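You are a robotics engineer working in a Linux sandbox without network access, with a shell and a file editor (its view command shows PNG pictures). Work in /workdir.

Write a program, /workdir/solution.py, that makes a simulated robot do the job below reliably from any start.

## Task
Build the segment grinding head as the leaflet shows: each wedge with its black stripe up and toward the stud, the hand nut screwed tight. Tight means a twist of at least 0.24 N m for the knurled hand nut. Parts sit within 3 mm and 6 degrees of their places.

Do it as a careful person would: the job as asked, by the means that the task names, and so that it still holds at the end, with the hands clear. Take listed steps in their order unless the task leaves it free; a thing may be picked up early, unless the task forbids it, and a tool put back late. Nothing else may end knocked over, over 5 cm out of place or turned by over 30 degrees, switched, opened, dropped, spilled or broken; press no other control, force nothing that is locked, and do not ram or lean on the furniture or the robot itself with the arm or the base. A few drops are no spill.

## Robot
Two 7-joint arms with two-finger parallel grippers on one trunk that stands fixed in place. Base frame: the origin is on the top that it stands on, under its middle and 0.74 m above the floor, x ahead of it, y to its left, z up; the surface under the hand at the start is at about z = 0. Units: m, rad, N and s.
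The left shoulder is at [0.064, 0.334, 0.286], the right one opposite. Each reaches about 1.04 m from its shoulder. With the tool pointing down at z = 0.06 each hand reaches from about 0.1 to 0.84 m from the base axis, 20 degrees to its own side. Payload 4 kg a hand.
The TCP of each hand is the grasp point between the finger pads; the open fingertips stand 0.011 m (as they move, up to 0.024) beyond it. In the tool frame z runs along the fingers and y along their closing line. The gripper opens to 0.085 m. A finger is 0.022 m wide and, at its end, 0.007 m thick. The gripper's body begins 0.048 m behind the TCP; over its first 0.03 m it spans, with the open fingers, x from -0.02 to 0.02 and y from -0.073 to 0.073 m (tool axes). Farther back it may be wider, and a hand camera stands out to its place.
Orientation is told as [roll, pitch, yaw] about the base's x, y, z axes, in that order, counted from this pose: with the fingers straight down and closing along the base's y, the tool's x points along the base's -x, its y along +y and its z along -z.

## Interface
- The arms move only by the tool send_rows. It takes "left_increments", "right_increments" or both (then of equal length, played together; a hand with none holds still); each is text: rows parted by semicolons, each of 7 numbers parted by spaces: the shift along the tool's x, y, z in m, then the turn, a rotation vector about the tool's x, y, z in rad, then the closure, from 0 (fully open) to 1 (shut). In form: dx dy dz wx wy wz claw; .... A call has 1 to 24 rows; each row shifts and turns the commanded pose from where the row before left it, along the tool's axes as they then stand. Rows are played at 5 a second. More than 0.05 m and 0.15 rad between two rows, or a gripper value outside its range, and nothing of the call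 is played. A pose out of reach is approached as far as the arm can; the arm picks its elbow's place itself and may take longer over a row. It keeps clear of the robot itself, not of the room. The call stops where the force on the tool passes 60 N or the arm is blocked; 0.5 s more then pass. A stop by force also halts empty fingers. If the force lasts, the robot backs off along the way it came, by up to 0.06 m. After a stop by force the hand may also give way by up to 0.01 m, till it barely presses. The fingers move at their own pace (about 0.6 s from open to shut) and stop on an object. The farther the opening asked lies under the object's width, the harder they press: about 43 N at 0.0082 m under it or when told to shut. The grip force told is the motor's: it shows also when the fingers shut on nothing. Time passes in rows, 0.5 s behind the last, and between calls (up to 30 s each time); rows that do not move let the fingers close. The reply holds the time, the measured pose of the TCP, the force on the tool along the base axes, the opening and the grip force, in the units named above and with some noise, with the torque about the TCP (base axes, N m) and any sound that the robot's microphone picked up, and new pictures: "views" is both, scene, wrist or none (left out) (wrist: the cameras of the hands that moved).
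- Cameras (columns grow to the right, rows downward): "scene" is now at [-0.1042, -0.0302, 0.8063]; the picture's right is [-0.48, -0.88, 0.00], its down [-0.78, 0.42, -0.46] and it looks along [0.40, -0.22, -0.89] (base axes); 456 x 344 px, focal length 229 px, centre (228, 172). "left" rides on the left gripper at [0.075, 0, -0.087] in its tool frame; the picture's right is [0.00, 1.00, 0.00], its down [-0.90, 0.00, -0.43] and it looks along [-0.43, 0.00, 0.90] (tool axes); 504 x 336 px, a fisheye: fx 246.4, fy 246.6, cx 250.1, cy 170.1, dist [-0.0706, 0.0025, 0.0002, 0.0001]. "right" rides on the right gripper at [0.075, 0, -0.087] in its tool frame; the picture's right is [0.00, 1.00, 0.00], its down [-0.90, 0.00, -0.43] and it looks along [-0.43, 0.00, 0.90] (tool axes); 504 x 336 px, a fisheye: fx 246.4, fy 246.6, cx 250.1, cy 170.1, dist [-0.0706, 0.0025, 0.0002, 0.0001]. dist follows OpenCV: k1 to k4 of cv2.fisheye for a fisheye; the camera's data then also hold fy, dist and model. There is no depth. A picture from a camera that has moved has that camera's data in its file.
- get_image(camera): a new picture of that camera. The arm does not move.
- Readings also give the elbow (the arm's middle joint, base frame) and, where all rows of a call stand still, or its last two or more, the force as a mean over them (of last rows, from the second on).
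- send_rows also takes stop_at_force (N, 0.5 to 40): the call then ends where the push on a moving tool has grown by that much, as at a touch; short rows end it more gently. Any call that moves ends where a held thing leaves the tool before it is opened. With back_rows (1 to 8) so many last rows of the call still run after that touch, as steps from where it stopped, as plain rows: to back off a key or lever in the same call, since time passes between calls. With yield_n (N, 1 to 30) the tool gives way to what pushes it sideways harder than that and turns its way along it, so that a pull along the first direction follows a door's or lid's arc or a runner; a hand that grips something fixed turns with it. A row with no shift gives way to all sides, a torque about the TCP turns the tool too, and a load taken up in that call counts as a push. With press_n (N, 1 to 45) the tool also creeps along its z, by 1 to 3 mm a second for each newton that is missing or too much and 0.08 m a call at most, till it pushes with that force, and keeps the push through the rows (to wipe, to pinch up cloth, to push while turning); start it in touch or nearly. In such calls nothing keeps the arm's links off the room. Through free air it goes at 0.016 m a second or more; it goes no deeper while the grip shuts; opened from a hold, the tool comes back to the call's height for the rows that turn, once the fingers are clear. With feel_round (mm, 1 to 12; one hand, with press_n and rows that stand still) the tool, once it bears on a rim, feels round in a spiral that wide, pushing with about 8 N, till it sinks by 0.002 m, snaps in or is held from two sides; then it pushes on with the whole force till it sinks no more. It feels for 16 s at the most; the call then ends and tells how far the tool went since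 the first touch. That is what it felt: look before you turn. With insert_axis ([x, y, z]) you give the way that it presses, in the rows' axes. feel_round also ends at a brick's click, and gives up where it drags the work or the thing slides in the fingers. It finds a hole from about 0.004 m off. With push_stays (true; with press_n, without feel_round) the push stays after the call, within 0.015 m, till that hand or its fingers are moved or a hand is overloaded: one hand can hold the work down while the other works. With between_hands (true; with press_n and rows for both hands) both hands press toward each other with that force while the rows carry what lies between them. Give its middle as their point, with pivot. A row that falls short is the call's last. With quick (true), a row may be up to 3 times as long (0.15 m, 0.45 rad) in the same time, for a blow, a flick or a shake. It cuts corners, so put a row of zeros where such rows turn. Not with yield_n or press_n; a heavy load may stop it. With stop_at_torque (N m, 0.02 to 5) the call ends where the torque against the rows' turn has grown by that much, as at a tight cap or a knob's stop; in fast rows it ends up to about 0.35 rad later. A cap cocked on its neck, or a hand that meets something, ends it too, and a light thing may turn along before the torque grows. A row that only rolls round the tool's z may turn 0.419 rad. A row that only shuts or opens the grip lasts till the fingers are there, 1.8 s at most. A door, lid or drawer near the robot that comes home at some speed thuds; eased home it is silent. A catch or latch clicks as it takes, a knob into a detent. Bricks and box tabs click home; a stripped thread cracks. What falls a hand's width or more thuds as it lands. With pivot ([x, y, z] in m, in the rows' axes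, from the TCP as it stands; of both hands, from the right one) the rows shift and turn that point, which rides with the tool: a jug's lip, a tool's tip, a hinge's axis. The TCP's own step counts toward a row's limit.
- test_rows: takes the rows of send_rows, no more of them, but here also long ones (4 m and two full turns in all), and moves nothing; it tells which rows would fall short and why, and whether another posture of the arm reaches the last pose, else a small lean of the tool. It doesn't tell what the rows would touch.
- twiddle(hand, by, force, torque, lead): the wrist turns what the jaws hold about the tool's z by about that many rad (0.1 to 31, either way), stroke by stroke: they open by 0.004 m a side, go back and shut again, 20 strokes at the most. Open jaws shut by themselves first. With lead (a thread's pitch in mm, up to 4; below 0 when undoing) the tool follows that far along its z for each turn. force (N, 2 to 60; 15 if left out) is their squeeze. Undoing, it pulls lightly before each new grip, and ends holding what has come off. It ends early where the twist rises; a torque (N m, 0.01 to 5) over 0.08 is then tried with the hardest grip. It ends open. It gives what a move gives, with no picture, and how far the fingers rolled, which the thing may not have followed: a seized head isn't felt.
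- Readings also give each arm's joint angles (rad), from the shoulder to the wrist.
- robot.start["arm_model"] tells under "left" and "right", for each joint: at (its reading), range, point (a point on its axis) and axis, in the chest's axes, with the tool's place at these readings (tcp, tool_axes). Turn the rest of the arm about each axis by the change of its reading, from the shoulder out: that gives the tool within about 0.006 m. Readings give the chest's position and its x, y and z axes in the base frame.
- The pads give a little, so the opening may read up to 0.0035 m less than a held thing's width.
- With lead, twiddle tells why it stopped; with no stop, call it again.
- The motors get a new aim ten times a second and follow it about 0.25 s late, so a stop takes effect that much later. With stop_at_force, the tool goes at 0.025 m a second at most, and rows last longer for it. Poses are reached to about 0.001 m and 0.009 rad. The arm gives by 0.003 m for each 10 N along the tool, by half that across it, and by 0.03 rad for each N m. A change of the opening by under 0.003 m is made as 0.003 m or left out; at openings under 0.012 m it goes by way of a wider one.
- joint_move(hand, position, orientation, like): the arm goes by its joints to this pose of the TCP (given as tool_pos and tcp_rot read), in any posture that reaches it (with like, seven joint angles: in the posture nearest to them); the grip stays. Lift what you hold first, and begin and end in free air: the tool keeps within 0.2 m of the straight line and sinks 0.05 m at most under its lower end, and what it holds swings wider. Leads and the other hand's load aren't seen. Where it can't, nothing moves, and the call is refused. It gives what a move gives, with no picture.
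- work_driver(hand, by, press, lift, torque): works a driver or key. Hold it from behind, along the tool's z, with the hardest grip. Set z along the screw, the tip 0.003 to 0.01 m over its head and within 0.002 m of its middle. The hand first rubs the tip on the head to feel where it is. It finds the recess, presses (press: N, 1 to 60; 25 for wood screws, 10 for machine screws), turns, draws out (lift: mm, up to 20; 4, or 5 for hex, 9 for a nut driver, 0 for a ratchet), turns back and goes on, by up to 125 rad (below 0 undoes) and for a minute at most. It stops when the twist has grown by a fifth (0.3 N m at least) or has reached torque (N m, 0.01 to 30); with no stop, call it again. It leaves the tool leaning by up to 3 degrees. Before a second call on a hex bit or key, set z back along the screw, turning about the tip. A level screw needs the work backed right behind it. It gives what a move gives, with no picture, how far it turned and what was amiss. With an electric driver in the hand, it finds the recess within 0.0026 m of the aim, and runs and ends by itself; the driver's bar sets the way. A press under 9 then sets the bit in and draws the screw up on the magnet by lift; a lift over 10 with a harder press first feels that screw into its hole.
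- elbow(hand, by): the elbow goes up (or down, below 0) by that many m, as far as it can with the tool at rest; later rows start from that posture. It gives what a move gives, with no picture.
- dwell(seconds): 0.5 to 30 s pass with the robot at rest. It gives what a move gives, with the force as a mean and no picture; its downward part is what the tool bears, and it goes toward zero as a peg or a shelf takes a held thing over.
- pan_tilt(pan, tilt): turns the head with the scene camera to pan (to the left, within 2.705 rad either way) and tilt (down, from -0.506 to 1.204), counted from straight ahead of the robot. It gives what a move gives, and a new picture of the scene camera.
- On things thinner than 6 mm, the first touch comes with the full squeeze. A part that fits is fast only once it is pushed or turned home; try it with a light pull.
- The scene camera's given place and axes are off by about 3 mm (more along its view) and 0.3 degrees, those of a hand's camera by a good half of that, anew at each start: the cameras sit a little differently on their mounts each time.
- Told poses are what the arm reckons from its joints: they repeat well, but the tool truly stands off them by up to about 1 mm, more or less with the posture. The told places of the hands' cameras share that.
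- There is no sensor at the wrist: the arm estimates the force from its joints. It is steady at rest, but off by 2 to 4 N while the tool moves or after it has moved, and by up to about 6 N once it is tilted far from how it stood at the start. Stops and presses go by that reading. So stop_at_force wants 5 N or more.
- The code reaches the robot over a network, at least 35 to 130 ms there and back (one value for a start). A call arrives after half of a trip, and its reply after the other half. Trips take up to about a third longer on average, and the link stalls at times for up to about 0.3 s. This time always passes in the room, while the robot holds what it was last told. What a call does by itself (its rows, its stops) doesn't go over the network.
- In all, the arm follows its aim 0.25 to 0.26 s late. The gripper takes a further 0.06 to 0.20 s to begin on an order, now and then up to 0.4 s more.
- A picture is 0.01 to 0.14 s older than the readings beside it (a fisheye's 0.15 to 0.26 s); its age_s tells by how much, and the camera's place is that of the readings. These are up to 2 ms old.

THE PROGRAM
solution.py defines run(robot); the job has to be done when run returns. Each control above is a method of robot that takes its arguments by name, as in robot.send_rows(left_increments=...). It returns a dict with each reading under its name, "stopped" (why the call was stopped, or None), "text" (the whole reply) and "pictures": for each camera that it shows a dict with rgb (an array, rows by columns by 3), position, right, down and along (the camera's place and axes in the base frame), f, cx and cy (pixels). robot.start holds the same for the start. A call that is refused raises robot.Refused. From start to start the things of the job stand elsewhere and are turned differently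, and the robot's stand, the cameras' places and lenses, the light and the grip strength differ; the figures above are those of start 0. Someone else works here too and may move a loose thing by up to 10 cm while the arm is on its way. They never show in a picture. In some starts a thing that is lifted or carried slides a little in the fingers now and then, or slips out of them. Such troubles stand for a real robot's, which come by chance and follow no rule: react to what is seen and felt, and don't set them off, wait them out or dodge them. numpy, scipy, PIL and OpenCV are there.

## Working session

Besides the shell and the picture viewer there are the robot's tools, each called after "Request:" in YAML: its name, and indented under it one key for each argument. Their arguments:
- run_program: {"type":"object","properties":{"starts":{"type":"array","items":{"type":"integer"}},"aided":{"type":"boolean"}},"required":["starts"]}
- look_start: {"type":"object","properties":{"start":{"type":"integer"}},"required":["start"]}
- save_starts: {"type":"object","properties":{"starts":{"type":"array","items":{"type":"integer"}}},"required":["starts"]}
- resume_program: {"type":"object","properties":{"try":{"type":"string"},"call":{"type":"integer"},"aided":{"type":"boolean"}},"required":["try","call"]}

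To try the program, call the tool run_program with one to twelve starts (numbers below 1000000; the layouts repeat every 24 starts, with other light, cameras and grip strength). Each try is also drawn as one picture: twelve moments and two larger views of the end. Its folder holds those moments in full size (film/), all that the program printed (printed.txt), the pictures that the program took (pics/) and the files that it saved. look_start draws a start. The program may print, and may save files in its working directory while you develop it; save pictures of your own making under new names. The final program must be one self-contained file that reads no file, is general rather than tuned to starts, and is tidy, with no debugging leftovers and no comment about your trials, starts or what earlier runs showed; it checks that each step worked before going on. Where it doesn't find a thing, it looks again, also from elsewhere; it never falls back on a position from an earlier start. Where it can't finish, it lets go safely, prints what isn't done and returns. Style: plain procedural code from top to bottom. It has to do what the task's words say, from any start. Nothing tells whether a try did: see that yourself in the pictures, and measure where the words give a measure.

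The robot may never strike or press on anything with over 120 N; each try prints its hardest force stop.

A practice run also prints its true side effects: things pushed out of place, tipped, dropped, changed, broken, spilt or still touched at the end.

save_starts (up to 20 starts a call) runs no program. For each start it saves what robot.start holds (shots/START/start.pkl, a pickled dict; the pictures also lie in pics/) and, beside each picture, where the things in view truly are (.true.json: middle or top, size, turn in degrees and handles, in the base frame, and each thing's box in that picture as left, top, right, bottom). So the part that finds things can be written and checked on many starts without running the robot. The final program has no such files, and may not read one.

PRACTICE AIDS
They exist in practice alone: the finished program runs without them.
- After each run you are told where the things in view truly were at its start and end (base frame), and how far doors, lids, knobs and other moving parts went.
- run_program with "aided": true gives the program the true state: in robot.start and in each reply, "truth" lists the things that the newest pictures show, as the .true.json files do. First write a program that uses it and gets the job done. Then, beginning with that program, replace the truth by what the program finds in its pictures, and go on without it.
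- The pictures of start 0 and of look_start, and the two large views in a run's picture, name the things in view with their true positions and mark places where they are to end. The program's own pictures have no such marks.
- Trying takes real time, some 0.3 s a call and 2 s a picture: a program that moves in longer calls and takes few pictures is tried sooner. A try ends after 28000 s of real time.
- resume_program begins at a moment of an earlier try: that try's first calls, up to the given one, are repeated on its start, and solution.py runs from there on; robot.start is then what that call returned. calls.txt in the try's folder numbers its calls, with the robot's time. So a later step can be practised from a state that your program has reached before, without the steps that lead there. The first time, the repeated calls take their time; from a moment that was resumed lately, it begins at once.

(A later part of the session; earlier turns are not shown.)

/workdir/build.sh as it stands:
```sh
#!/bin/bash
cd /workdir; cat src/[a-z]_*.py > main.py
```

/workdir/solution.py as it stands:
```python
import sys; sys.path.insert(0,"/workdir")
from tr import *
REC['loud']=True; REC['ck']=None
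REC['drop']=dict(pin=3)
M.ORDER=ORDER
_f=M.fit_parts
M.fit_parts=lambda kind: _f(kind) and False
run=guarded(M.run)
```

```bash
cd /workdir; cat src/f_plan.py; sed -n 1,300p src/g_job.py
```

```text
# ---------------------------------------------------------------- planning a grasp

def pinches_of(kind):
    """The ways to pinch a part: closing line, width, points that the pads may cover (midway between them), cost."""
    X, Y = np.eye(3)[:2]
    if kind in ROUND:
        wide, low, high = {"pin": (0.01, -0.022, 0.022), "sleeve": (0.028, -0.0065, 0.0065),
                           "disc": (2 * BOSS, PLATE - 0.013, 0.013), "nut": (0.036, -0.004, 0.01)}[kind]
        pinches = [(axis, wide, grid([0], [0], np.linspace(low, high, 45)), 0) for axis in turn(2, np.arange(12) * np.pi / 12)[:, 0]]
        if kind != "disc":
            radii = (0.002, 0.004) if kind == "pin" else (0.007, 0.009, 0.011)
            pinches.append((UP, KINDS[kind]["size"][2], np.vstack([ring(radius, 0) for radius in radii]), 1))
        return pinches
    x, y, z = (np.linspace(-half, half, int(half / 0.0008)) for half in KINDS[kind]["size"] / 2)
    if kind == "segment":
        return [(X, 0.018, grid([0], y, z), 0.6), (Y, 0.05, grid(x, [0], z), 0)]
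    side = grid(x, [0], z)
    side = side[side[:, 0] > (0.02 - side[:, 2]) * np.tan(WEDGE_SLOPE) - WEDGE_HALF]
    slant = turn(1, -WEDGE_SLOPE / 2)
    return [(Y, 0.03, side, 0), (UP, 0.04, grid(x[x > -0.003], y, [0]), 1),
            (slant[:, 0], 0.0135, grid([0.0012], y, z) @ slant.T, 3)]


def grasps_of(kind):
    """Tool poses in the part's frame, with the width between the pads and a cost that tells how weak the hold is."""
    grasps = []
    for axis, wide, patch, cost in pinches_of(kind):
        first = np.cross(axis, UP) if abs(axis[2]) < 0.9 else np.array([1.0, 0, 0])
        for along in spin(axis * np.arange(24)[:, None] * np.pi / 12) @ (first / norm(first)):
            across, depth = np.cross(axis, along), patch @ along
            for bite in (0.0035, 0.0065, 0.009, 0.011, 0.0145, 0.018, 0.025):
                reached = patch[depth < depth.min() + bite]
                spare = np.ptp(reached @ across) / 2 - 0.012
                for aside in (0, 0.007, -0.007, 0.0105, -0.0105) if kind == "pin" else (0, spare, -spare)[:3 if spare > 0.006 else 1]:
                    middle = reached.mean(0) @ across + aside
                    covered = reached[np.abs(reached @ across - middle) < 0.01]
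                    if len(covered) < 3 or bite > np.ptp(depth) + 0.012:
                        continue
                    weak = 0.005 / bite + 0.002 / (norm(covered.std(0)) + 1e-4) + 10 * abs(middle) + 30 * abs(aside)
                    if weak < (2.9 if kind == "pin" else 2.2):
                        p = (patch[0] @ axis) * axis + middle * across + (depth.min() + bite - tip_length(wide)) * along
                        grasps += [(pose(p, np.stack([s * across, s * axis, along], 1)), wide, cost + weak) for s in (1, -1)]
    return [np.array(column) for column in zip(*grasps)]


def jaw_balls(wide):
    """The hand round a part of this width: a little open, and shut."""
    ajar = hand_balls(wide + SLACK) + [0, 0, tip_length(wide) - tip_length(wide + SLACK), 0]
    return ajar, hand_balls(wide)


def nearby(solids, point, reach):
    return [solid for solid in solids if distance(solid, point) < reach]


def appraise(hand, tools, widths, way, solids, own=(), least=0.0014):
    """The cost of coming to each tool pose from a way off (inf if it can't be done), and the posture to start in."""
    costs, postures = np.full(len(tools), np.inf), np.zeros((len(tools), 7))
    steps = shifted(tools[:, None], way[..., None, :] * np.array([1, 0.5, 0, 0.12, 0.27, 0.75])[:, None])
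    gaps = np.zeros(len(tools))
    for wide in np.unique(widths):
        some, (ajar, shut) = widths == wide, jaw_balls(wide)
        gaps[some] = np.minimum(hand_gap(tools[some], shut, solids), hand_gap(tools[some], ajar, [*solids, *own]))
        some &= gaps > least
        bulky = ajar + [0, 0, 0, 0.002] * (ajar[:, 3:] > 0.005)
        gaps[some] = np.minimum(gaps[some], hand_gap(steps[some], bulky, [*solids, *own]).min(-1))
    free = gaps > least
    if free.any():
        postures[free], strain = posture_for(hand, steps[free, :3], solids)
        tilt = np.arccos(np.clip(-tools[free, 2, 2], -1, 1))
        costs[free] = strain + 1.5 * tilt + 100 * np.clip(0.004 - gaps[free], 0, 1)
    return costs, postures


def approach_way(tools):
    """The way back from a grasp: upward, but square to the closing line."""
    way = UP - tools[..., :3, 1] * tools[..., 2:3, 1]
    return 0.07 * way / norm(way)[..., None]


def pick_options(hand, part, leave_out=(), extra=()):
    """The grasps by which a hand can take a part: (grasp, width, cost, posture), the best first."""
    grasps, widths, costs = GRASPS[part["kind"]]
    tools = part["pose"] @ grasps
    some = np.flatnonzero((tools[:, 2, 2] < -0.3) & (np.abs(tools[:, 2, 1]) < 0.5))
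    solids = nearby([*obstacles(hand, [part, *leave_out]), *extra], part["pose"][:3, 3], 0.6)
    strain, postures = appraise(hand, tools[some], widths[some], approach_way(tools[some]), solids, solids_of(part["kind"], part["pose"]))
    total = costs[some] + strain + 4 * np.abs(tools[some, 2, 1]) + 0.05 * effort(hand, tools[some], postures)
    order = np.argsort(total)[:np.isfinite(total).sum()]
    return grasps[some[order]], widths[some[order]], total[order], postures[order]


def lift_for(kind, seats):
    """The way up from a seat till the part is above everything on the bench."""
    return np.maximum(0.125 - lowest(kind, seats), 0.03)[..., None] * UP


def best_pairing(hand, part, grasps, widths, costs, seats, seat_costs):
    """Of all pairs of a grasp and a seat the cheapest that can be done: cost, grasp's index, seat, posture above it."""
    upright = -(seats[None, :, 2, :3] * grasps[:, None, :3, 2]).sum(-1)
    bounds = costs[:, None] + seat_costs + 1.5 * np.arccos(np.clip(upright, -1, 1))
    bounds[(upright < 0.3) | (np.abs((seats[None, :, 2, :3] * grasps[:, None, :3, 1]).sum(-1)) > 0.3)] = np.inf
    order = np.argsort(bounds, None)[:np.isfinite(bounds).sum()]
    solids, best = obstacles(hand, [part]), (np.inf, None, None, None)
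    least = -0.001 if ARMS[hand]["part"] is part else 0.0014
    for first in range(0, min(len(order), 18000), 300):
        i, j = np.unravel_index(order[first:first + 300], bounds.shape)
        if bounds[i[0], j[0]] > best[0] - 0.3:
            break
        tools = seats[j] @ grasps[i]
        strain, postures = appraise(hand, tools, widths[i], lift_for(part["kind"], seats[j]), solids, least=least)
        total = costs[i] + seat_costs[j] + strain + 0.05 * effort(hand, tools, postures)
        k = total.argmin()
        if total[k] < best[0]:
            best = (total[k], i[k], seats[j[k]], postures[k])
    return best


def pairing(hand, part, grasps, widths, costs, seats, seat_costs):
    """Like best_pairing; if the fingers are in the way, the part may stay a little short of its seat."""
    for short in (0, 0.003, 0.006, 0.009)[:4 if ARMS[hand]["part"] is part or part["kind"] in ("sleeve", "nut") else 1]:
        cost, i, seat, posture = best_pairing(hand, part, grasps, widths, costs, shifted(seats, short * UP), seat_costs)
        if seat is not None:
            return cost + 500 * short, i, shifted(seat, -short * UP), posture
    return np.inf, None, None, None


SLACK = 0.009
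GRASPS = {kind: grasps_of(kind) for kind in ("pin", "sleeve", "wedge", "disc", "segment", "nut")}


# ---------------------------------------------------------------- where parts can go

ORDER = ("pin", "sleeve", "wedge", "disc", "segment", "nut")
ENTRIES = {"pin": HEAD_TOP, "sleeve": STUD_TOP, "wedge": HEAD_TOP, "disc": STUD_TOP, "segment": HEAD_TOP, "nut": STUD_TOP}
TWIST = 0.42


def places_of(kind):
    """Where the parts of a kind belong, in the bench frame."""
    if kind == "pin":
        return pose([[0, y, PIN_TOP - 0.0225] for y in (-HOLE_PITCH, HOLE_PITCH)])
    if kind == "wedge":
        return pose(R=POCKETS) @ pose([WEDGE_PITCH, 0, WEDGE_TOP - 0.02])
    if kind == "segment":
        return pose(R=POCKETS) @ pose([(SLOT_OUTER + SLOT_MIDDLE) / 2, 0, POCKET_FLOOR + 0.0425])
    height = {"sleeve": HEAD_TOP + 0.0065, "disc": WEDGE_TOP + 0.013, "nut": WEDGE_TOP + 0.036}[kind]
    return pose([[0, 0, height]], POCKETS[0])


def symmetries_of(kind):
    """The turns that leave a part as it was."""
    steps = {"wedge": 1, "segment": 2, "disc": 2}.get(kind, 24)
    flips = turn(0, np.array([0, np.pi] if kind in ("pin", "sleeve", "segment") else [0]))
    return pose(R=(turn(2, np.arange(steps) * 2 * np.pi / steps)[:, None] @ flips).reshape(-1, 3, 3))


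def pedestal_range(points):
    """How far points lie from the pedestal of each working hand."""
    return np.array([norm(points[..., :2] - ARMS[hand]["shoulder"][:2]) for hand in WORLD["hands"]])


def head_seats(kind):
    """The poses that a part may have in a free place of the head, and their costs. Cramped places come first."""
    taken = [part["place"] for part in parts_of(kind)]
    seats = np.concatenate([T @ symmetries_of(kind) for k, T in enumerate(WORLD["bench"] @ places_of(kind)) if k not in taken])
    room = np.minimum(pedestal_range(seats[:, :3, 3]).min(0), 0.3)
    return seats, 12 * (room - room.min())


def askew(kind, R):
    """How many quarter turns it takes to stand a part up that is turned like this."""
    ups = R[..., None, 2:3, :] @ symmetries_of(kind)[:, :3, :3]
    return (1 - ups[..., 0, 2] + np.abs(ups[..., 0, 1])).min(-1)


def table_seats(part):
    """Poses in which a part can be set down in a free spot, and their costs. Upright is best."""
    kind = part["kind"]
    points = carry(WORLD["bench"], grid(np.arange(-0.24, 0.13, 0.02), np.arange(-0.42, 0.43, 0.02), [0.01]))
    room = np.min([distance(solid, points) for solid in trunk_solids() + bench_solids() + part_solids([part])], 0)
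    room -= KINDS[kind]["size"].max() / 2
    cramped = 40 * np.clip(0.07 - room, 0, 1) + 8 * np.clip(np.abs(pedestal_range(points) - 0.42) - 0.08, 0, 1).min(0)
    cramped = np.where(room > 0.02, cramped + norm(points - WORLD["bench"][:3, 3]), np.inf)
    spots = []
    while len(spots) < 7 and np.isfinite(cramped.min()):
        spots.append((points[cramped.argmin()], cramped.min()))
        cramped[norm(points - spots[-1][0]) < 0.1] = np.inf
    rests = KINDS[kind]["rests"][:1 if kind == "disc" else None, None]
    R = turn(2, np.arange(8) * np.pi / 4)[:, None, None] @ rests @ symmetries_of(kind)[:, :3, :3]
    R = R.reshape(-1, 3, 3)[np.unique(R.reshape(-1, 9).round(3) + 0.0, axis=0, return_index=True)[1]]
    upon = pose(-lowest(kind, pose(R=R))[:, None] * UP, R)
    return (np.concatenate([shifted(upon, point * [1, 1, 0]) for point, _ in spots]),
            np.concatenate([6 * askew(kind, R) + cost for _, cost in spots]))


def coaxial(grasps):
    """Which grasps hold the nut so that a roll of the tool screws it on."""
    return (grasps[..., 2, 2] < -np.cos(0.06)) & (norm(carry(inverse(grasps), np.zeros((1, 3)))[..., 0, :2]) < 0.002)


def plan_for(part, to_head, hands=None):
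    """The cheapest way to take a part to the head, or to a free spot on the table."""
    seats, seat_costs = head_seats(part["kind"]) if to_head else table_seats(part)
    best = {"cost": np.inf}
    for hand in hands_for(part["pose"][:3, 3], hands):
        options = pick_options(hand, part)
        if to_head and part["kind"] in ("nut", "wedge"):
            fit = coaxial(options[0]) if part["kind"] == "nut" else options[1] > 0.02
            options = [column[fit] for column in options]
        grasps, widths, costs, postures = options
        for tried in [T for by, T in part["tried"] if by == hand]:
            costs = costs + 0.5 + 2 * (difference(part["pose"] @ grasps, tried)[1] < 0.7)
        cost, i, seat, _ = pairing(hand, part, grasps, widths, costs, seats, seat_costs)
        cost += 0.7 * (hand != LINK["busy"]) + 5 * (not to_head)
        if cost < best["cost"]:
            best = {"cost": cost, "hand": hand, "part": part, "to_head": to_head, "seat": seat,
                    "grasp": grasps[i], "wide": widths[i], "posture": postures[i]}
        if best["cost"] < 3:
            break
    return best


def leads_on(part, seat):
    """Whether a part could be taken from a seat on the table to the head, or at least be stood up further."""
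    kind, there = part["kind"], {**part, "pose": seat, "tried": []}
    if np.isfinite(plan_for(there, True)["cost"]):
        return True
    plan = plan_for(there, False)
    return np.isfinite(plan["cost"]) and askew(kind, plan["seat"][:3, :3]) < askew(kind, seat[:3, :3]) - 0.5


def pushers(part, way, on_top):
    """Tool poses for pushing a part that way with the shut fingers: low behind it, or just over its top."""
    kind, middle = part["kind"], part["pose"][:3, 3]
    leans = np.vstack([[0, 0, 0]] + [lean * turn(2, np.arange(8) * np.pi / 4)[:, 0] for lean in (0.25, 0.45, 0.7)])
    R = (spin(leans)[:, None] @ turn(2, np.arctan2(way[1], way[0]) + np.arange(8) * np.pi / 4) @ DOWN).reshape(-1, 3, 3)
    corners, tips = carry(part["pose"], KINDS[kind]["corners"]), grid([-0.011, 0.011], [-0.0075, 0.0075], [tip_length(0)])
    if on_top:
        tip = middle * [1, 1, 0] + (corners[:, 2].max() + 0.004) * UP
    else:
        tip = middle * [1, 1, 0] - way * (0.02 - ((corners - middle) @ way).min()) + (corners[:, 2].min() + 0.003) * UP
    tips = tips @ R.swapaxes(1, 2)
    weights = np.exp(-(tips[..., 2:] - tips[..., 2:].min(1, keepdims=True)) / 0.002) if on_top else np.ones((len(R), 4, 1))
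    return pose(tip - (weights * tips).sum(1) / weights.sum(1) * [1, 1, 0] - tips[..., 2:].min(1) * UP, R)


def plan_push(part):
    """The cheapest way to push a part that no grasp can reach to where one can. A flat one may also be dragged by its top."""
    kind, T, best = part["kind"], part["pose"], {"cost": np.inf}
    share, skin = np.linspace(0, 1, 6)[:, None], KINDS[kind]["skin"]
    things = trunk_solids() + bench_solids() + part_solids([part])
    touch = min(clearance(carry(T, skin), 0.0, things), 0) - 0.001
    flat = np.ptp(carry(T, skin)[:, 2]) < 0.027 and kind != "pin"
    before = {hand: len(pick_options(hand, part)[2]) for hand in WORLD["hands"]}
    for far, on_top, angle in grid([0.03, 0.055, 0.085, 0.12], range(1 + flat), np.arange(24) * np.pi / 12):
        way = turn(2, angle)[:, 0]
        least = 30 * far + (3 if on_top else 0 if kind in ROUND else 6 * np.arccos(np.abs(way @ T[:3, :3]).max()))
        if least + 2 > best["cost"] or clearance(carry(shifted(T, share * far * way), skin), 0.0, things).min() < touch:
            continue
        tools, push = pushers(part, way, on_top), (far + 0.008 * (not on_top)) * way
        for hand in WORLD["hands"]:
            solids = nearby(obstacles(hand, [part]), T[:3, 3], 0.7)
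            costs, postures = appraise(hand, tools, np.zeros(len(tools)), approach_way(tools), solids, solids_of(kind, T))
            costs += appraise(hand, shifted(tools, push), np.zeros(len(tools)), approach_way(tools), solids)[0] + least
            costs[hand_gap(shifted(tools[:, None], share * push), hand_balls(SLACK), solids).min(1) < 0.001] = np.inf
            if costs.min() < best["cost"]:
                afterwards = pick_options(hand, {**part, "pose": shifted(T, far * way)}, [part])[2]
                i, cost = costs.argmin(), costs.min() + 40 / (len(afterwards) + 1)
                if len(afterwards) > 3 + 1.5 * before[hand] and cost < best["cost"]:
                    best = {"cost": cost, "hand": hand, "part": part, "push": push, "on_top": on_top,
                            "grasp": inverse(T) @ tools[i], "wide": 0.0, "posture": postures[i]}
    return best


def shut_in(part):
    """Whether a part would be hard to reach once the others of its kind stand in the head."""
    kind = part["kind"]
    full = [solid for T in WORLD["bench"] @ places_of(kind) for solid in solids_of(kind, T)]
    return all(len(pick_options(hand, part, loose(kind), full)[2]) < 12 for hand in WORLD["hands"])


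def plans_for(parts):
    """Ways to get on with some parts, the most direct first: to the head or a better spot, by a push, by clearing the way."""
    for hands, goals in ((None, ((True, 3.2), (False, 9))), (HANDS, ((False, 9),))):
        best = {"cost": np.inf}
        for to_head, enough in goals:
            for part in parts:
                if best["cost"] > enough:
                    best = min(best, plan_for(part, to_head, hands), key=lambda plan: plan["cost"])
        yield best
    for part in parts:
        yield plan_push(part)
    others = [part for kind in ORDER for part in loose(kind) if part["cleared"] < 2 and not any(part is p for p in parts)]
    gaps = [min(difference(part["pose"], stuck["pose"])[0] for stuck in parts) for part in others]
    for k in np.argsort(gaps)[:(np.array(gaps) < 0.17).sum()]:
        if not others[k]["sure"]:
            examine(others[k])
        if others[k]["pose"] is not None:
            plan = plan_for(others[k], False)
            others[k]["cleared"] += np.isfinite(plan["cost"])
            yield plan


def choose(kind):
    """What to move next. Parts that lie on the head go first, and segments that a fuller head would shut in."""
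    def remote(part):
        return norm(part["pose"][:2, 3] - WORLD["bench"][:2, 3])

    parts = sorted(loose(kind), key=remote)
    urgent = [part for part in parts if remote(part) < HEAD_RADIUS or kind == "segment" and shut_in(part)]
    return next((plan for some in (urgent, parts) if some for plan in plans_for(some) if np.isfinite(plan["cost"])), None)


# ---------------------------------------------------------------- handling a part

def raise_part(hand):
    """Lifts the held part above everything; on the head, where it could be caught, only with a light pull."""
    arm = ARMS[hand]
    T = tool(hand) @ arm["grip"]
    guard = {"stop_at_force": 25} if norm(bench_point(T[:3, 3])) < HEAD_RADIUS else {}
    move(hand, shifted(arm["aim"], lift_for(arm["part"]["kind"], T)), **guard)


def close_in(hand, part, grasp, wide, posture):
    """Takes the fingers to a part, after a last look at it. Tells whether they got there."""
    T = part["pose"] @ grasp
    way = approach_way(T)
    ARMS[hand]["opening"] = wide + SLACK
    part["tried"].append((hand, T))
    if not travel(hand, shifted(T, way), posture):
        return False
    view = snap(hand)
    review(view)
    if part["pose"] is None or not confirm(part, view):
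        part.update(sure=False, tried=[])
        return False
    T = part["pose"] @ grasp
    move(hand, shifted(T, 0.8 * way))
    move(hand, T, stop_at_force=8)
    if 0.0008 < difference(tool(hand), T)[0] < 0.003 and LINK["now"]["stopped"] is None:
        steer(hand, T, stop_at_force=8)
    if difference(tool(hand), T)[0] < 0.0035:
        return True
    withdraw(hand)
    part["sure"] = False
    return False


def withdraw(hand):
    """Draws the empty hand back from among the things."""
    aim = ARMS[hand]["aim"]
    move(hand, shifted(aim, approach_way(aim) * max(1, (0.14 - aim[2, 3]) / 0.07)))


def shove(hand, part, push, on_top):
    """Pushes a part along with the shut fingers, gently."""
    if on_top:
        sink(hand, 0.015)
        move(hand, shifted(ARMS[hand]["aim"], -0.002 * UP))
    start = tool(hand)[:3, 3]
    move(hand, shifted(ARMS[hand]["aim"], push), stop_at_force=20 if on_top else 12)
    gone = norm(tool(hand)[:2, 3] - start[:2]) - 0.008 * (not on_top)
    part.update(pose=shifted(part["pose"], push * max(gone, 0) / norm(push)), sure=False)
    move(hand, shifted(ARMS[hand]["aim"], 0.005 * (UP if on_top else -push / norm(push))))
    withdraw(hand)


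def take(hand, part, grasp, wide):
    """Shuts the fingers on a part and lifts it, if they hold it."""
    set_opening(hand, 0)
    if abs(width(hand) - wide) < 0.0035:
        off = inverse(tool(hand)) @ part["pose"] @ grasp
        grip = pose(off[:3, 3] * [1, 0, 1], turn(1, np.arctan2(off[0, 2], off[2, 2]))) @ inverse(grasp)
        ARMS[hand].update(part=part, grip=grip, wide=wide)
        part.update(pose=None, tried=[])
        raise_part(hand)
    else:
        set_opening(hand, wide + SLACK)
        withdraw(hand)
        part["sure"] = False


def edge_merit(view, kind, edges, poses):
    """For each pose, how well a part's edges lie on changes of colour, with none of its colour outside them (0 to 1)."""
    pixels = project(view, carry(poses, edges[:, :3]))
    along = project(view, carry(poses, edges[:, :3] + 1e-4 * edges[:, 3:6])) - pixels
    normals = along[..., ::-1] * [1, -1] / (norm(along)[..., None] + 1e-12)
    normals *= np.sign((normals * (pixels - project(view, poses[:, None, :3, 3]))).sum(-1))[..., None]
    before, left, right, after = (sample(view["rgb"], pixels + k * normals) for k in (-2.4, -0.8, 0.8, 2.4))
    change = norm(right - left)
    merit = np.clip(change / (np.maximum(norm(left - before), norm(after - right)) + 2) - 0.6, 0, 1) * change / (change + 12)
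    if kind in COLOURFUL:
        sight = carry(inverse(poses), camera_pose(view)[None, :3, 3]) - edges[:, :3]
        outline = (edges[:, 6:9] * sight).sum(-1) * (edges[:, 9:] * sight).sum(-1) < 0
        merit -= outline * sample(view["colours"][KINDS[kind]["colour"]], pixels + 2.4 * normals)
    clear = sample(view["clear"], pixels)
    return (clear * merit).sum(-1) / (clear.sum(-1) + 0.1 * len(edges))


def check_grip(hand, view):
    """Finds anew how the held part sits in the fingers. Tells whether it has slid.

    A part slides mostly along its weight and turns about the pads. Edges along the closing line show that best.
    """
    arm, held = ARMS[hand], view["tool"]
    kind, T = arm["part"]["kind"], held @ arm["grip"]
    if kind != "disc":
        view = {**view, "clear": np.ones_like(view["clear"])}
    pad = held @ pose([0, 0, tip_length(arm["wide"]) - 0.006], turn(1, np.arctan2(-held[2, 0], -held[2, 2])))
    hanging = inverse(pad) @ T
    edges = shown_edges(view, KINDS[kind]["edges"], T, own_solids(kind, T))
    edges = edges[np.abs(edges[:, 3:6] @ arm["grip"][1, :3]) > 0.6]
    edges = edges[::len(edges) // 40 + 1]

    def merit_of(slides):
        poses = pad @ pose(slides[:, :3], turn(1, slides[:, 3])) @ hanging
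        coloured = colour_share(view, kind, poses)[1] if kind in COLOURFUL else 1
        odd = norm((slides - [0, 0, 0.001, 0]) / [0.003, 1, 0.006, 0.06])
        return edge_merit(view, kind, edges, poses) * coloured - 0.03 * odd * (1 + odd / 2), poses

    fine = grid(*[[-1, -0.5, 0, 0.5, 1]] * 3)[:, [0, 0, 1, 2]] * [0.0005, 0, 0.0005, 0.008]
    slides = grid([-0.001, 0, 0.001], [0], np.arange(-0.005, 0.0121, 0.0007), np.arange(-12, 13) * 0.012)
    merit = merit_of(slides)[0]
    slides = np.vstack([grid([-0.001, 0, 0.001], [0], [0], [0]), slides[np.argsort(-merit)[:12]]])
    merit, poses = merit_of(np.concatenate([slide + fine for slide in slides]))
    off, turned = difference(poses[merit.argmax()], T)
    slid = merit.max() > 1.15 * merit[:3 * len(fine)].max() + 0.03 and (off > 0.0022 or turned > 0.035)
    if slid:
```

```bash
cd /workdir; sed -n 300,570p src/g_job.py; cat tr.py
```

```text
    if slid:
        arm["grip"] = inverse(held) @ poses[merit.argmax()]
    return slid


def seat_for(hand, seats, seat_costs):
    """The best seat for the held part and the posture above it."""
    arm = ARMS[hand]
    return pairing(hand, arm["part"], inverse(arm["grip"])[None], np.array([arm["wide"]]), np.zeros(1), seats, seat_costs)[2:]


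def bring(hand, seats, seat_costs):
    """Carries the held part to above the best of the seats. Gives that seat, or None."""
    arm = ARMS[hand]
    part = arm["part"]
    for _ in range(4):
        seat, posture = seat_for(hand, seats, seat_costs)
        if seat is None:
            return None
        arrived = travel(hand, shifted(seat @ inverse(arm["grip"]), lift_for(part["kind"], seat)), posture)
        view = snap(hand)
        if arm["part"] is None:
            return None
        if not check_grip(hand, view) and arrived:
            return seat
        if not arrived:
            off, turned = difference(seats, seat)
            seat_costs = seat_costs + 2 * ((off < 0.01) & (turned < 0.6))
    return None


def let_go(hand):
    """Opens the fingers and draws the hand back. The part is taken to stay where it is."""
    arm = ARMS[hand]
    part, arm["part"] = arm["part"], None
    part.update(pose=tool(hand) @ arm["grip"], examined=False)
    set_opening(hand, max(arm["wide"] + SLACK, width(hand)))
    withdraw(hand)


def sink(hand, depth):
    """Lowers the held part by at most that much, till it bears on something."""
    aim = ARMS[hand]["aim"]
    depths = np.unique(np.minimum(np.r_[0.0015, 0.003, 0.0045, np.arange(0.008, depth + 0.004, 0.004)], depth))
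    follow(hand, shifted(aim, -depths[:, None] * UP), stop_at_force=7)


def height_over(hand, seat):
    return (tool(hand) @ ARMS[hand]["grip"])[2, 3] - seat[2, 3]


def set_down(hand):
    """Stands the held part on a new, free spot of the table, if possible so that it can be taken further from there."""
    arm = ARMS[hand]
    part = arm["part"]
    seats, costs = table_seats(part)
    costs += norm(seats[:, :2, 3] - tool(hand)[:2, 3]) < 0.1
    for _ in range(10):
        seat = seat_for(hand, seats, costs)[0]
        if seat is None or leads_on(part, seat):
            break
        off, turned = difference(seats[:, None], seat @ symmetries_of(part["kind"]))
        there, alike = off[:, 0] < 0.05, turned.min(1) < 0.3
        costs += 0.3 * there + 0.3 * alike + 3 * (there & alike)
    seat = bring(hand, seats, costs)
    if seat is None:
        return
    for height in (0.04, 0.015):
        move(hand, shifted(seat @ inverse(arm["grip"]), height * UP))
    view = snap(hand)
    if arm["part"] is not None and check_grip(hand, view):
        move(hand, shifted(seat @ inverse(arm["grip"]), 0.015 * UP), stop_at_force=8)
    if arm["part"] is not None:
        sink(hand, 0.019)
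    if arm["part"] is not None:
        level = abs(height_over(hand, seat)) < 0.003
        let_go(hand)
        part.update(pose=rested(part["kind"], part["pose"])[0], sure=level)


def head_frame(hand, view):
    """The bench frame as it appears from where the hand now stands."""
    arm, bench = ARMS[hand], WORLD["bench"]
    solids = part_solids() + head_solids()[2:] + solids_of(arm["part"]["kind"], view["tool"] @ arm["grip"])
    T, met = fit_shape([view], HEAD_EDGES, bench, near(bench, [5e-4, 5e-4, 1.5e-4, 0.001, 0.001, 0.002]), [3, 2, 1.5, 1.5], solids)
    return T if met > 0.35 and difference(T, bench)[0] < 0.003 else bench


def feel_in(hand, width_mm, press=10):
    """Feels round for the opening under the held part, and pushes the part in."""
    rest(hand, 2, press_n=press, feel_round=width_mm, insert_axis=(-ARMS[hand]["aim"][2, :3]).tolist())


def insert(hand, seat):
    """Lowers the held part into its seat on the head. Tells whether it got there; the fingers stay shut."""
    arm = ARMS[hand]
    kind, local = arm["part"]["kind"], inverse(WORLD["bench"]) @ seat
    entry = ENTRIES[kind] - lowest(kind, seat)
    hover = entry + (0.024 if kind == "segment" else 0.009)
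    enough = {"nut": entry - 0.0005, "sleeve": 0.012, "wedge": 0.0028}.get(kind, 0.0075)
    shifts = {"wedge": pose([[-0.0012, 0, 0], [-0.0022, 0, 0]]), "disc": pose(R=turn(2, np.array([0.05, -0.05, 0.1, -0.1])))}
    bias = pose([-0.0005 * (kind == "wedge"), 0, 0])
    for attempt in range(3):
        move(hand, shifted(seat @ bias @ inverse(arm["grip"]), hover * UP))
        view = snap(hand)
        if arm["part"] is None:
            return False
        check_grip(hand, view)
        seat = head_frame(hand, view) @ local
        for height in (0.0055, 0.0035, 0.0015):
            if LINK["now"]["stopped"] is None:
                steer(hand, shifted(seat @ bias @ inverse(arm["grip"]), (entry + height) * UP), stop_at_force=7)
        if arm["part"] is not None:
            sink(hand, height_over(hand, seat) + 0.004)
        if arm["part"] is not None and height_over(hand, seat) > entry - 0.008 and (attempt or kind == "nut"):
            feel_in(hand, 3 + attempt // 2 * 2)
        for shift in shifts.get(kind, pose([[0, 0, 0]])):
            height = height_over(hand, seat)
            if arm["part"] is not None and 0.0028 < height < entry - 0.004 and kind != "nut":
                move(hand, shifted(seat @ shift @ inverse(arm["grip"]), (height + 0.002) * UP), step=0.002)
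                sink(hand, height + 0.006)
        if arm["part"] is None or height_over(hand, seat) < enough:
            return arm["part"] is not None
        move(hand, shifted(arm["aim"], (hover - height_over(hand, seat)) * UP), stop_at_force=25)
    return False


def screw(hand, by):
    """Turns the nut along its thread. Gives how far the fingers rolled, and why they stopped."""
    reply = LINK["robot"].twiddle(hand=hand, by=by, force=20, torque=TWIST, lead=1000 * THREAD_PITCH * np.sign(by))
    LINK["now"] = reply
    ARMS[hand].update(aim=tool(hand), opening=width(hand))
    return abs(reply["fingers rolled"]), reply["stopped"]


def tighten(hand, seat):
    """Screws the nut down till it is felt to be tight. If it binds early, it is unscrewed and held again."""
    arm = ARMS[hand]
    home, turned = (seat @ inverse(arm["grip"]))[2, 3], 0
    for _ in range(7):
        rolled, stopped = screw(hand, 12.5)
        turned += rolled
        ahead = max(THREAD_LENGTH - THREAD_PITCH * turned / (2 * np.pi), 0)
        if stopped is not None:
            break
        steer(hand, shifted(arm["aim"], (home + ahead - 0.001 - arm["aim"][2, 3]) * UP), stop_at_force=8)
    if "torque" in (stopped or "") and ahead < 0.003:
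        return True
    for _ in range(4):
        if stopped is not None and width(hand) > arm["wide"] + 0.003:
            screw(hand, -min(turned + 4, 31))
    set_opening(hand, 0)
    return False


def place_of(kind, T):
    """The number of the head's place in which a part at T sits, or None."""
    off, turned = difference(WORLD["bench"] @ places_of(kind)[:, None] @ symmetries_of(kind), T)
    near_enough = ((off < 0.0027) & (turned < (0.15 if kind in ("pin", "sleeve", "nut") else 0.08))).any(1)
    return int(near_enough.argmax()) if near_enough.any() else None


def deliver(hand):
    """Puts the held part into a free place of the head and lets it go."""
    arm = ARMS[hand]
    part = arm["part"]
    kind = part["kind"]
    seat = bring(hand, *head_seats(kind))
    if seat is None or kind == "nut" and not coaxial(inverse(arm["grip"])):
        return
    if insert(hand, seat) and (kind != "nut" or tighten(hand, seat)):
        let_go(hand)
        part.update(pose=seat, place=place_of(kind, seat))
        WORLD["mirages"].clear()
    elif arm["part"] is not None:
        raise_part(hand)


def drop_gently(hand):
    """Lowers the held part where it is, as far as it goes, and lets it go."""
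    part = ARMS[hand]["part"]
    sink(hand, lowest(part["kind"], tool(hand) @ ARMS[hand]["grip"]) + 0.003)
    if ARMS[hand]["part"] is not None:
        let_go(hand)
        part["sure"] = False


# ---------------------------------------------------------------- the job

def sits_right(part, views):
    kind, seat, solids = part["kind"], part["pose"], head_solids()[:2] + part_solids([part])
    T, met = fit_thing(kind, views, seat, near(seat, [0.002, 0.002, 0.002, 0.04, 0.04, 0.04]), [4, 3, 2, 1.5], solids)
    off, turned = difference(T, seat)
    return met > 0.22 and off < 0.003 and turned < 0.09 and (kind != "wedge" or mark_contrast(kind, views, T, solids) >= 0)


def inspect(kind):
    """Looks at the head from two sides, and closely at parts of this kind that don't seem to sit right."""
    views = look_round(WORLD["bench"][:3, 3] + 0.07 * UP, [0.2, 0.24, 0.3], 2)
    for part in [part for part in parts_of(kind) if not sits_right(part, views)]:
        if not sits_right(part, look_round(part["pose"][:3, 3] + 0.01 * UP, [0.17, 0.21, 0.26, 0.32], leave_out=[part])):
            part.update(place=None, sure=False)


def carry_out(plan):
    """Moves a part as planned. One that doesn't get into the head is set down again."""
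    hand, part = plan["hand"], plan["part"]
    take_turn(hand)
    if not close_in(hand, part, plan["grasp"], plan["wide"], plan["posture"]):
        return
    if "push" in plan:
        return shove(hand, part, plan["push"], plan["on_top"])
    take(hand, part, plan["grasp"], plan["wide"])
    for way in (deliver, set_down, drop_gently)[not plan["to_head"]:]:
        if ARMS[hand]["part"] is not None:
            way(hand)


def fit_parts(kind):
    """Puts all parts of a kind into their places. Tells whether they are seen to sit there."""
    for _ in range(4 * COUNTS[kind] + 20):
        if not loose(kind) and not missing(kind):
            inspect(kind)
        for name in ORDER:
            search(name, everywhere=name == kind and not loose(kind))
        for part in loose(kind):
            if not part["sure"]:
                examine(part)
            if part["pose"] is not None and kind != "nut":
                part["place"] = place_of(kind, part["pose"])
        if not loose(kind):
            if all(part["last"] is None for part in missing(kind)):
                return not missing(kind)
            continue
        plan = choose(kind)
        if plan is None:
            return False
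        carry_out(plan)
    return False


def wake(robot):
    for store in (LINK, ARMS, CAMERAS, WORLD):
        store.clear()
    LINK.update(robot=robot, now=robot.start, busy=None)
    WORLD.update(parts=[], views=[], mirages=[], floor=0.1)
    for hand in HANDS:
        read_arm(hand, robot.start)
    return [develop(camera, robot.start["pictures"][camera]) for camera in ("scene", *HANDS)]


def run(robot):
    steps = list(ORDER)
    try:
        if find_head(wake(robot)):
            take_stock()
            while steps and fit_parts(steps[0]):
                steps.pop(0)
    except robot.Refused as refusal:
        print("The robot refused a move:", refusal)
    for hand in HANDS:
        ARMS[hand]["aim"] = tool(hand)
        if ARMS[hand]["part"] is not None:
            drop_gently(hand)
    if LINK["busy"] is not None:
        park(LINK["busy"])
    print("Not done: fitting of " + ", ".join(steps) + "." if steps else "The grinding head is built and the nut is tight.")
"logs what the program does, by wrapping its functions"
from dev import *
import dev
def wrap_fn(name,before=None,after=None):
    f=getattr(M,name)
    def g(*a,**k):
        b=before(*a,**k) if before else None
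        r=f(*a,**k)
        if after: after(r,b,*a,**k)
        return r
    setattr(M,name,g)
def loc(T): return (inverse(WORLD['bench'])@T)
def where(T):
    L=loc(T); return '%s up %s'%((L[:3,3]*1000).round(1),L[:3,2].round(2))
NAMES=dict(pin='drive pin',sleeve='nylon sleeve',wedge='brass wedge',disc='clamp disc',segment='grinding segment',nut='hand nut')
def truth_near(kind,T):
    c=[(norm(np.array(c)-T[:3,3]),c,y,t) for c,y,t in true_of(NAMES[kind])]
    if not c: return ''
    d,c,y,t=min(c,key=lambda x:x[0]); return 'TRUE off %s tilt %s (mine %.0f)'%(((np.array(c)-T[:3,3])*1000).round(1),t,np.degrees(np.arccos(min(1,abs(T[2,2])))))
FITS=[]
wrap_fn('fit_thing',None,lambda r,b,*a,**k:FITS.append(r[1]) or FITS.__delitem__(slice(0,-20)))
def a_choose(r,b,kind):
    if r is None: say('NO PLAN',kind,[where(p['pose']) for p in loose(kind)],len(missing(kind))); return
    T=r['part']['pose']@r['grasp']
    say('plan',r['part']['kind'],r['hand'],'PUSH' if 'push' in r else 'head' if r['to_head'] else 'TABLE','cost %.1f'%r['cost'],where(r['part']['pose']),'w %.0f tilt %.0f'%(r['wide']*1000,np.degrees(np.arccos(min(1,-T[2,2])))))
wrap_fn('choose',None,a_choose)
def a_confirm(r,b,part,view):
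    keep(view,'pick',kind=part['kind'],T=part['pose'])
    say('  confirm' if r else '  NOT CONFIRMED','%.2f'%FITS[-1],((part['pose']-b)[:3,3]*1000).round(1),truth_near(part['kind'],part['pose']))
wrap_fn('confirm',lambda part,view:part['pose'].copy(),a_confirm)
SHUT=[0]
wrap_fn('set_opening',None,lambda r,b,h,o:o or SHUT.__setitem__(0,width(h)))
wrap_fn('take',None,lambda r,b,h,*a:ARMS[h]['part'] or say('  TAKE FAILED',SHUT[0],width(h)))
wrap_fn('close_in',None,lambda r,b,h,*a:r or say('  CLOSE IN FAILED'))
wrap_fn('shove',lambda h,p,push,t:tool(h),lambda r,b,h,p,push,t:say('  SHOVED',t,(push*1000).round(),where(p['pose'])))
def a_grip(r,b,h,view):
    arm=ARMS[h]; T=view['tool']@arm['grip']; kind=arm['part']['kind']; keep(view,'slid' if r else 'held',kind=kind,T=T,T0=view['tool']@b,wide=arm['wide'],true=true_of(NAMES[kind]))
    d=arm['grip']@inverse(b)
    far=min([norm(np.array(c)-T[:3,3]) for c,y,t in true_of(NAMES[kind])] or [0])
    if r or far>.002 or REC.get('all'): say('  SLID' if r else '  grip',((arm['grip']-b)[:3,3]*1000).round(1),mm(d)[4],truth_near(kind,T))
wrap_fn('check_grip',lambda h,v:ARMS[h]['grip'].copy(),a_grip)
SEAT=[None]
def a_frame(r,b,h,view): SEAT[0]=r@SEAT[1]; REC.get('all') and say('  frame',mm(inverse(WORLD['bench'])@r)[:3])
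wrap_fn('head_frame',None,a_frame)
def b_insert(h,seat): SEAT[:]=[seat,loc(seat)]
def a_insert(r,b,h,seat): r or say('  INSERT FAILED'); SEAT[0]=None
wrap_fn('insert',b_insert,a_insert)
def off_seat(h): return mm(inverse(SEAT[0])@tool(h)@ARMS[h]['grip'])[:3] if SEAT[0] is not None else ''
wrap_fn('sink',lambda h,d:off_seat(h),lambda r,b,h,d:say('  sink',b,'->',off_seat(h)))
wrap_fn('feel_in',None,lambda r,b,h,*a:say('  FELT',off_seat(h),LINK['now']['stopped'][:70] if LINK['now']['stopped'] else None))
wrap_fn('forget',lambda part,point:sys._getframe(2).f_code.co_name,lambda r,b,part,point:say('  FORGET',part['kind'],'by',b,(loc(pose(point))[:3,3]*1000).round()))
def a_identify(r,b,kind,clues,seed,*a):
    if WORLD['floor']==0:
        say('  identify',kind,len(clues),'%.2f'%r[1],*((where(r[0]),truth_near(kind,r[0])) if r[0] is not None else ()))
        if r[0] is not None:
            for v,_ in clues[:3]: keep(v,'identify',kind=kind,T=r[0])
wrap_fn('identify',None,a_identify)
wrap_fn('survey',lambda *a:say('survey'))
wrap_fn('take_stock',None,lambda r,b:say('stock',{k:(len(missing(k)),sum(not p['sure'] for p in parts_of(k))) for k in COUNTS if missing(k) or not all(p['sure'] for p in parts_of(k))},WORLD['hands']))
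wrap_fn('set_down',lambda h:say('  set down'))
wrap_fn('drop_gently',lambda h:say('  DROP GENTLY'))
wrap_fn('travel',None,lambda r,b,h,*a:r or say('  travel failed',h))
wrap_fn('park',None,lambda r,b,h:r or say('  PARK FAILED',h))
def b_fit(kind):
    if REC.get('ck'): checkpoint('%s_%s'%(REC['ck'],kind))
wrap_fn('fit_parts',b_fit)
def go_on(first):
    for kind in ORDER[ORDER.index(first):]:
        if not M.fit_parts(kind): print('Not done',kind); break
    M.park(LINK['busy'])
wrap_fn('screw',None,lambda r,b,h,by:say('  screw',round(by,1),r[0],r[1],'z %.1f w %.1f'%(tool(h)[2,3]*1000,width(h)*1000)))
wrap_fn('tighten',None,lambda r,b,*a:say('  tighten',r))
def a_sits(r,b,part,views):
    if not r or REC.get('all'): say('  sits' if r else '  DOES NOT SIT',part['kind'],part['place'],'%.2f'%FITS[-1],truth_near(part['kind'],part['pose']))
    if not r:
        for v in views[:3]: keep(v,'sits',kind=part['kind'],T=part['pose'])
wrap_fn('sits_right',None,a_sits)
wrap_fn('find_pins',None,lambda r,b,views,low,high:REC.setdefault('pins',[]).append(dict(idx=[v['index'] for v in views],low=low,high=high,parts=[dict(p) for p in WORLD['parts']],bench=WORLD['bench'],leaflet=WORLD['leaflet'],clock=LINK['now']['clock'],true=[t for T in REC['truth'][-len(views):] for t in T or [] if 'pin' in t['name']])))
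wrap_fn('find_pins',None,lambda r,b,*a:WORLD['floor']==0 and say('  pins',[('%.2f'%s,where(T),truth_near('pin',T)) for T,s in r[:2]]))
wrap_fn('deliver',lambda h:ARMS[h]['part'],lambda r,b,h:b['place'] is None and say('  DELIVER FAILED','held' if ARMS[h]['part'] else 'lost'))
import copy
def b_travel(h,T,q): return copy.deepcopy(dict(h=h,T=T,q=q,calls=LINK['robot'].calls,now=slim(LINK['now']),busy=LINK['busy'],arms=ARMS,world={k:v for k,v in WORLD.items() if k!='views'}))
wrap_fn('travel',b_travel,lambda r,b,*a:REC.setdefault('travels',[]).append({**b,'ok':r}))

def resume_from(robot,run,call):
    "state of a recorded run at the first travel from that call on"
    import glob
    R=pickle.load(open(glob.glob(f'/workdir/runs/{run}*/rec.pkl')[0],'rb')); f=R['travels'][-1] if call<0 else [t for t in R['travels'] if t['calls']==call][0]
    ARMS.update(f['arms']); WORLD.update(f['world']); WORLD.setdefault('leaflet',np.array([.182,0,0])); LINK.update(now=f['now'],busy=f['busy'],robot=robot); REC['start']=R['start']
    for c,raw,now in R['views'][:12]: _v=dev._dev(c,raw)
    for c,m in R['mounts'].items(): CAMERAS[c]['mount']=m
    for p in WORLD['parts']: p['tried']=[]; p.setdefault('cleared',0)
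```

```bash
cd /workdir; ./build.sh; cp main.py solution.py; cat lg.sh lg2.sh; N=80 W=200 ./lg2.sh 027_start63 0 400
```

```text
#!/bin/bash
# unusual events of runs
for r in "$@"; do for d in runs/$r*/; do echo "== $d"; grep -aE "stock|survey|FAILED|NOT|NO PLAN|SLID|FORGET|FELT|identify|pins|PUSH|TABLE|DROP|REFUSED|Error|Traceback|Not done|stop:|tighten F|SIT" $d/log.txt | grep -av "it sank and bears again, or is held from two sides; the comm\|stop: twiddle\|by examine\|FELT.* 1[01]\.[0-9 ]*\]\|stock {}" | sed 's/ stopped in row.*//; s/  */ /g; s/ #[0-9]*\]/]/; s/up \[-*0\. -*0\. 1\.\]//; s/TRUE off/T/; s/), (.*//' | tail -n +2 | awk '{k=$0; sub(/cost [0-9.]*/,"",k); sub(/ w [0-9]* tilt.*/,"",k)} !s[k]++' | cut -c1-${W:-110} | head -${N:-22}; done; done
#!/bin/bash
# log of a run between two times
awk -v a=$2 -v b=$3 '{t=substr($0,2,6)+0} t>=a&&t<=b' runs/$1*/log.txt | grep -av "${X:-grip \[\| jm \|sink\|by examine\|  confirm}" | sed 's/ #[0-9]*\]/]/; s/  */ /g; s/TRUE off/T/; s/ stopped in row.*: the \(.*\);.*/ \1/; s/up \[-*0\. -*0\. 1\.\]//' | cut -c1-${W:-120} | awk '{k=$1 $2 $3 $4 $5} k!=p{print} {p=k}' | head -${N:-50}
[ 65.0] survey
[ 113.3] stock {'wedge': (0, 1)} ['left', 'right']
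[ 113.3] plan pin left head cost 0.8 [-110.7 -249.7 28.5]  w 10 tilt 0
[ 168.0] plan pin left head cost 0.6 [-172. -250.1 28.5] up [ 0. -0. 1.] w 10 tilt 0
[ 184.9] FORGET pin by note [ -52. -141. 170.]
[ 187.0] travel failed left
[ 187.8] DELIVER FAILED lost
[ 207.6] pins [('0.30', '[ 36.3 -104.7 5. ] up [-0.77 0.64 0. ]', 'T [1.3 1.1 0. ] tilt 90 (mine 90)'), ('0.10', '[ 47.5 -96. 22.5] ', 'TRUE off [ -9.8 -7.6 -17.5] tilt 90 (mine 0)')]
[ 228.5] pins [('0.42', '[ 38.3 -104.7 5. ] up [-0.77 0.64 0. ]', 'T [-0.7 1.1 0. ] tilt 90 (mine 90)'), ('0.09', '[ 61.8 -90.3 22.5] ', 'TRUE off [-24.1 -13.4 -17.5] tilt 90 (mine 0)')]
[ 228.5] plan pin left head cost 5.2 [ 38.3 -104.7 5. ] up [-0.77 0.64 0. ] w 10 tilt 30
[ 251.7] SLID [-1.9 0. -0. ] 3.9 T [5.4 8.9 3.2] tilt 32 (mine 4)
[ 263.0] SLID [-0.7 -0. -1.8] -3.67 T [ 7.7 12.3 4. ] tilt 39 (mine 4)
[ 281.6] cpu 62.7 pictures 39
```

Request:
run_program:
  starts: [46]

```text
start 46: the program ran to its end; ended at 897 s after 579 calls; force stops 0; side effects: none; picture: runs/028_start46/film.png
truly, at the start (base frame, m): grinding segment middle [0.539, -0.175, 0.043], turned 81.0 degrees; brass wedge middle [0.263, -0.311, 0.02], turned 28.0 degrees; grinding segment middle [0.428, -0.124, 0.043], turned -53.0 degrees; brass wedge middle [0.202, -0.502, 0.02], turned 59.0 degrees; grinding segment middle [0.209, -0.33, 0.043], turned -129.0 degrees; brass wedge middle [0.125, -0.386, 0.02], turned 52.0 degrees; grinding segment middle [0.462, -0.386, 0.043], turned -32.0 degrees; brass wedge middle [0.518, -0.721, 0.02], turned 87.0 degrees; grinding segment middle [0.137, -0.237, 0.043], turned -108.0 degrees; brass wedge middle [0.198, -0.417, 0.02], turned 144.0 degrees; grinding segment middle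 [0.459, -0.316, 0.043], turned -105.0 degrees; brass wedge middle [0.37, -0.308, 0.02], turned -3.0 degrees; drive pin middle [0.26, -0.679, 0.029], turned 176.0 degrees; drive pin middle [0.32, -0.683, 0.029], turned 176.0 degrees; nylon sleeve middle [0.302, -0.532, 0.007], turned -146.0 degrees; clamp disc middle [0.218, -0.049, 0.013], turned 139.0 degrees
truly, at the end (base frame, m): grinding segment middle [0.408, -0.461, 0.078], turned -30.0 degrees; brass wedge middle [0.345, -0.371, 0.05], turned 90.0 degrees; grinding segment middle [0.345, -0.498, 0.078], turned -90.0 degrees; brass wedge middle [0.298, -0.453, 0.05], turned -150.0 degrees; grinding segment middle [0.345, -0.353, 0.078], turned -89.0 degrees; brass wedge middle [0.392, -0.453, 0.05], turned -30.0 degrees; grinding segment middle [0.283, -0.389, 0.078], turned -30.0 degrees; brass wedge middle [0.392, -0.399, 0.05], turned 30.0 degrees; grinding segment middle [0.407, -0.39, 0.078], turned -150.0 degrees; brass wedge middle [0.298, -0.398, 0.05], turned 150.0 degrees; grinding segment middle [0.283, -0.461, 0.078], turned -150.0 degrees; brass wedge middle [0.345, -0.479, 0.05], turned -90.0 degrees; drive pin middle [0.346, -0.457, 0.063], turned -140.0 degrees; drive pin middle [0.345, -0.393, 0.063], turned 176.0 degrees; clamp disc middle [0.346, -0.425, 0.083], turned 92.0 degrees; knurled hand nut middle [0.345, -0.425, 0.106], turned 156.0 degrees
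The grinding head is built and the nut is tight.
```

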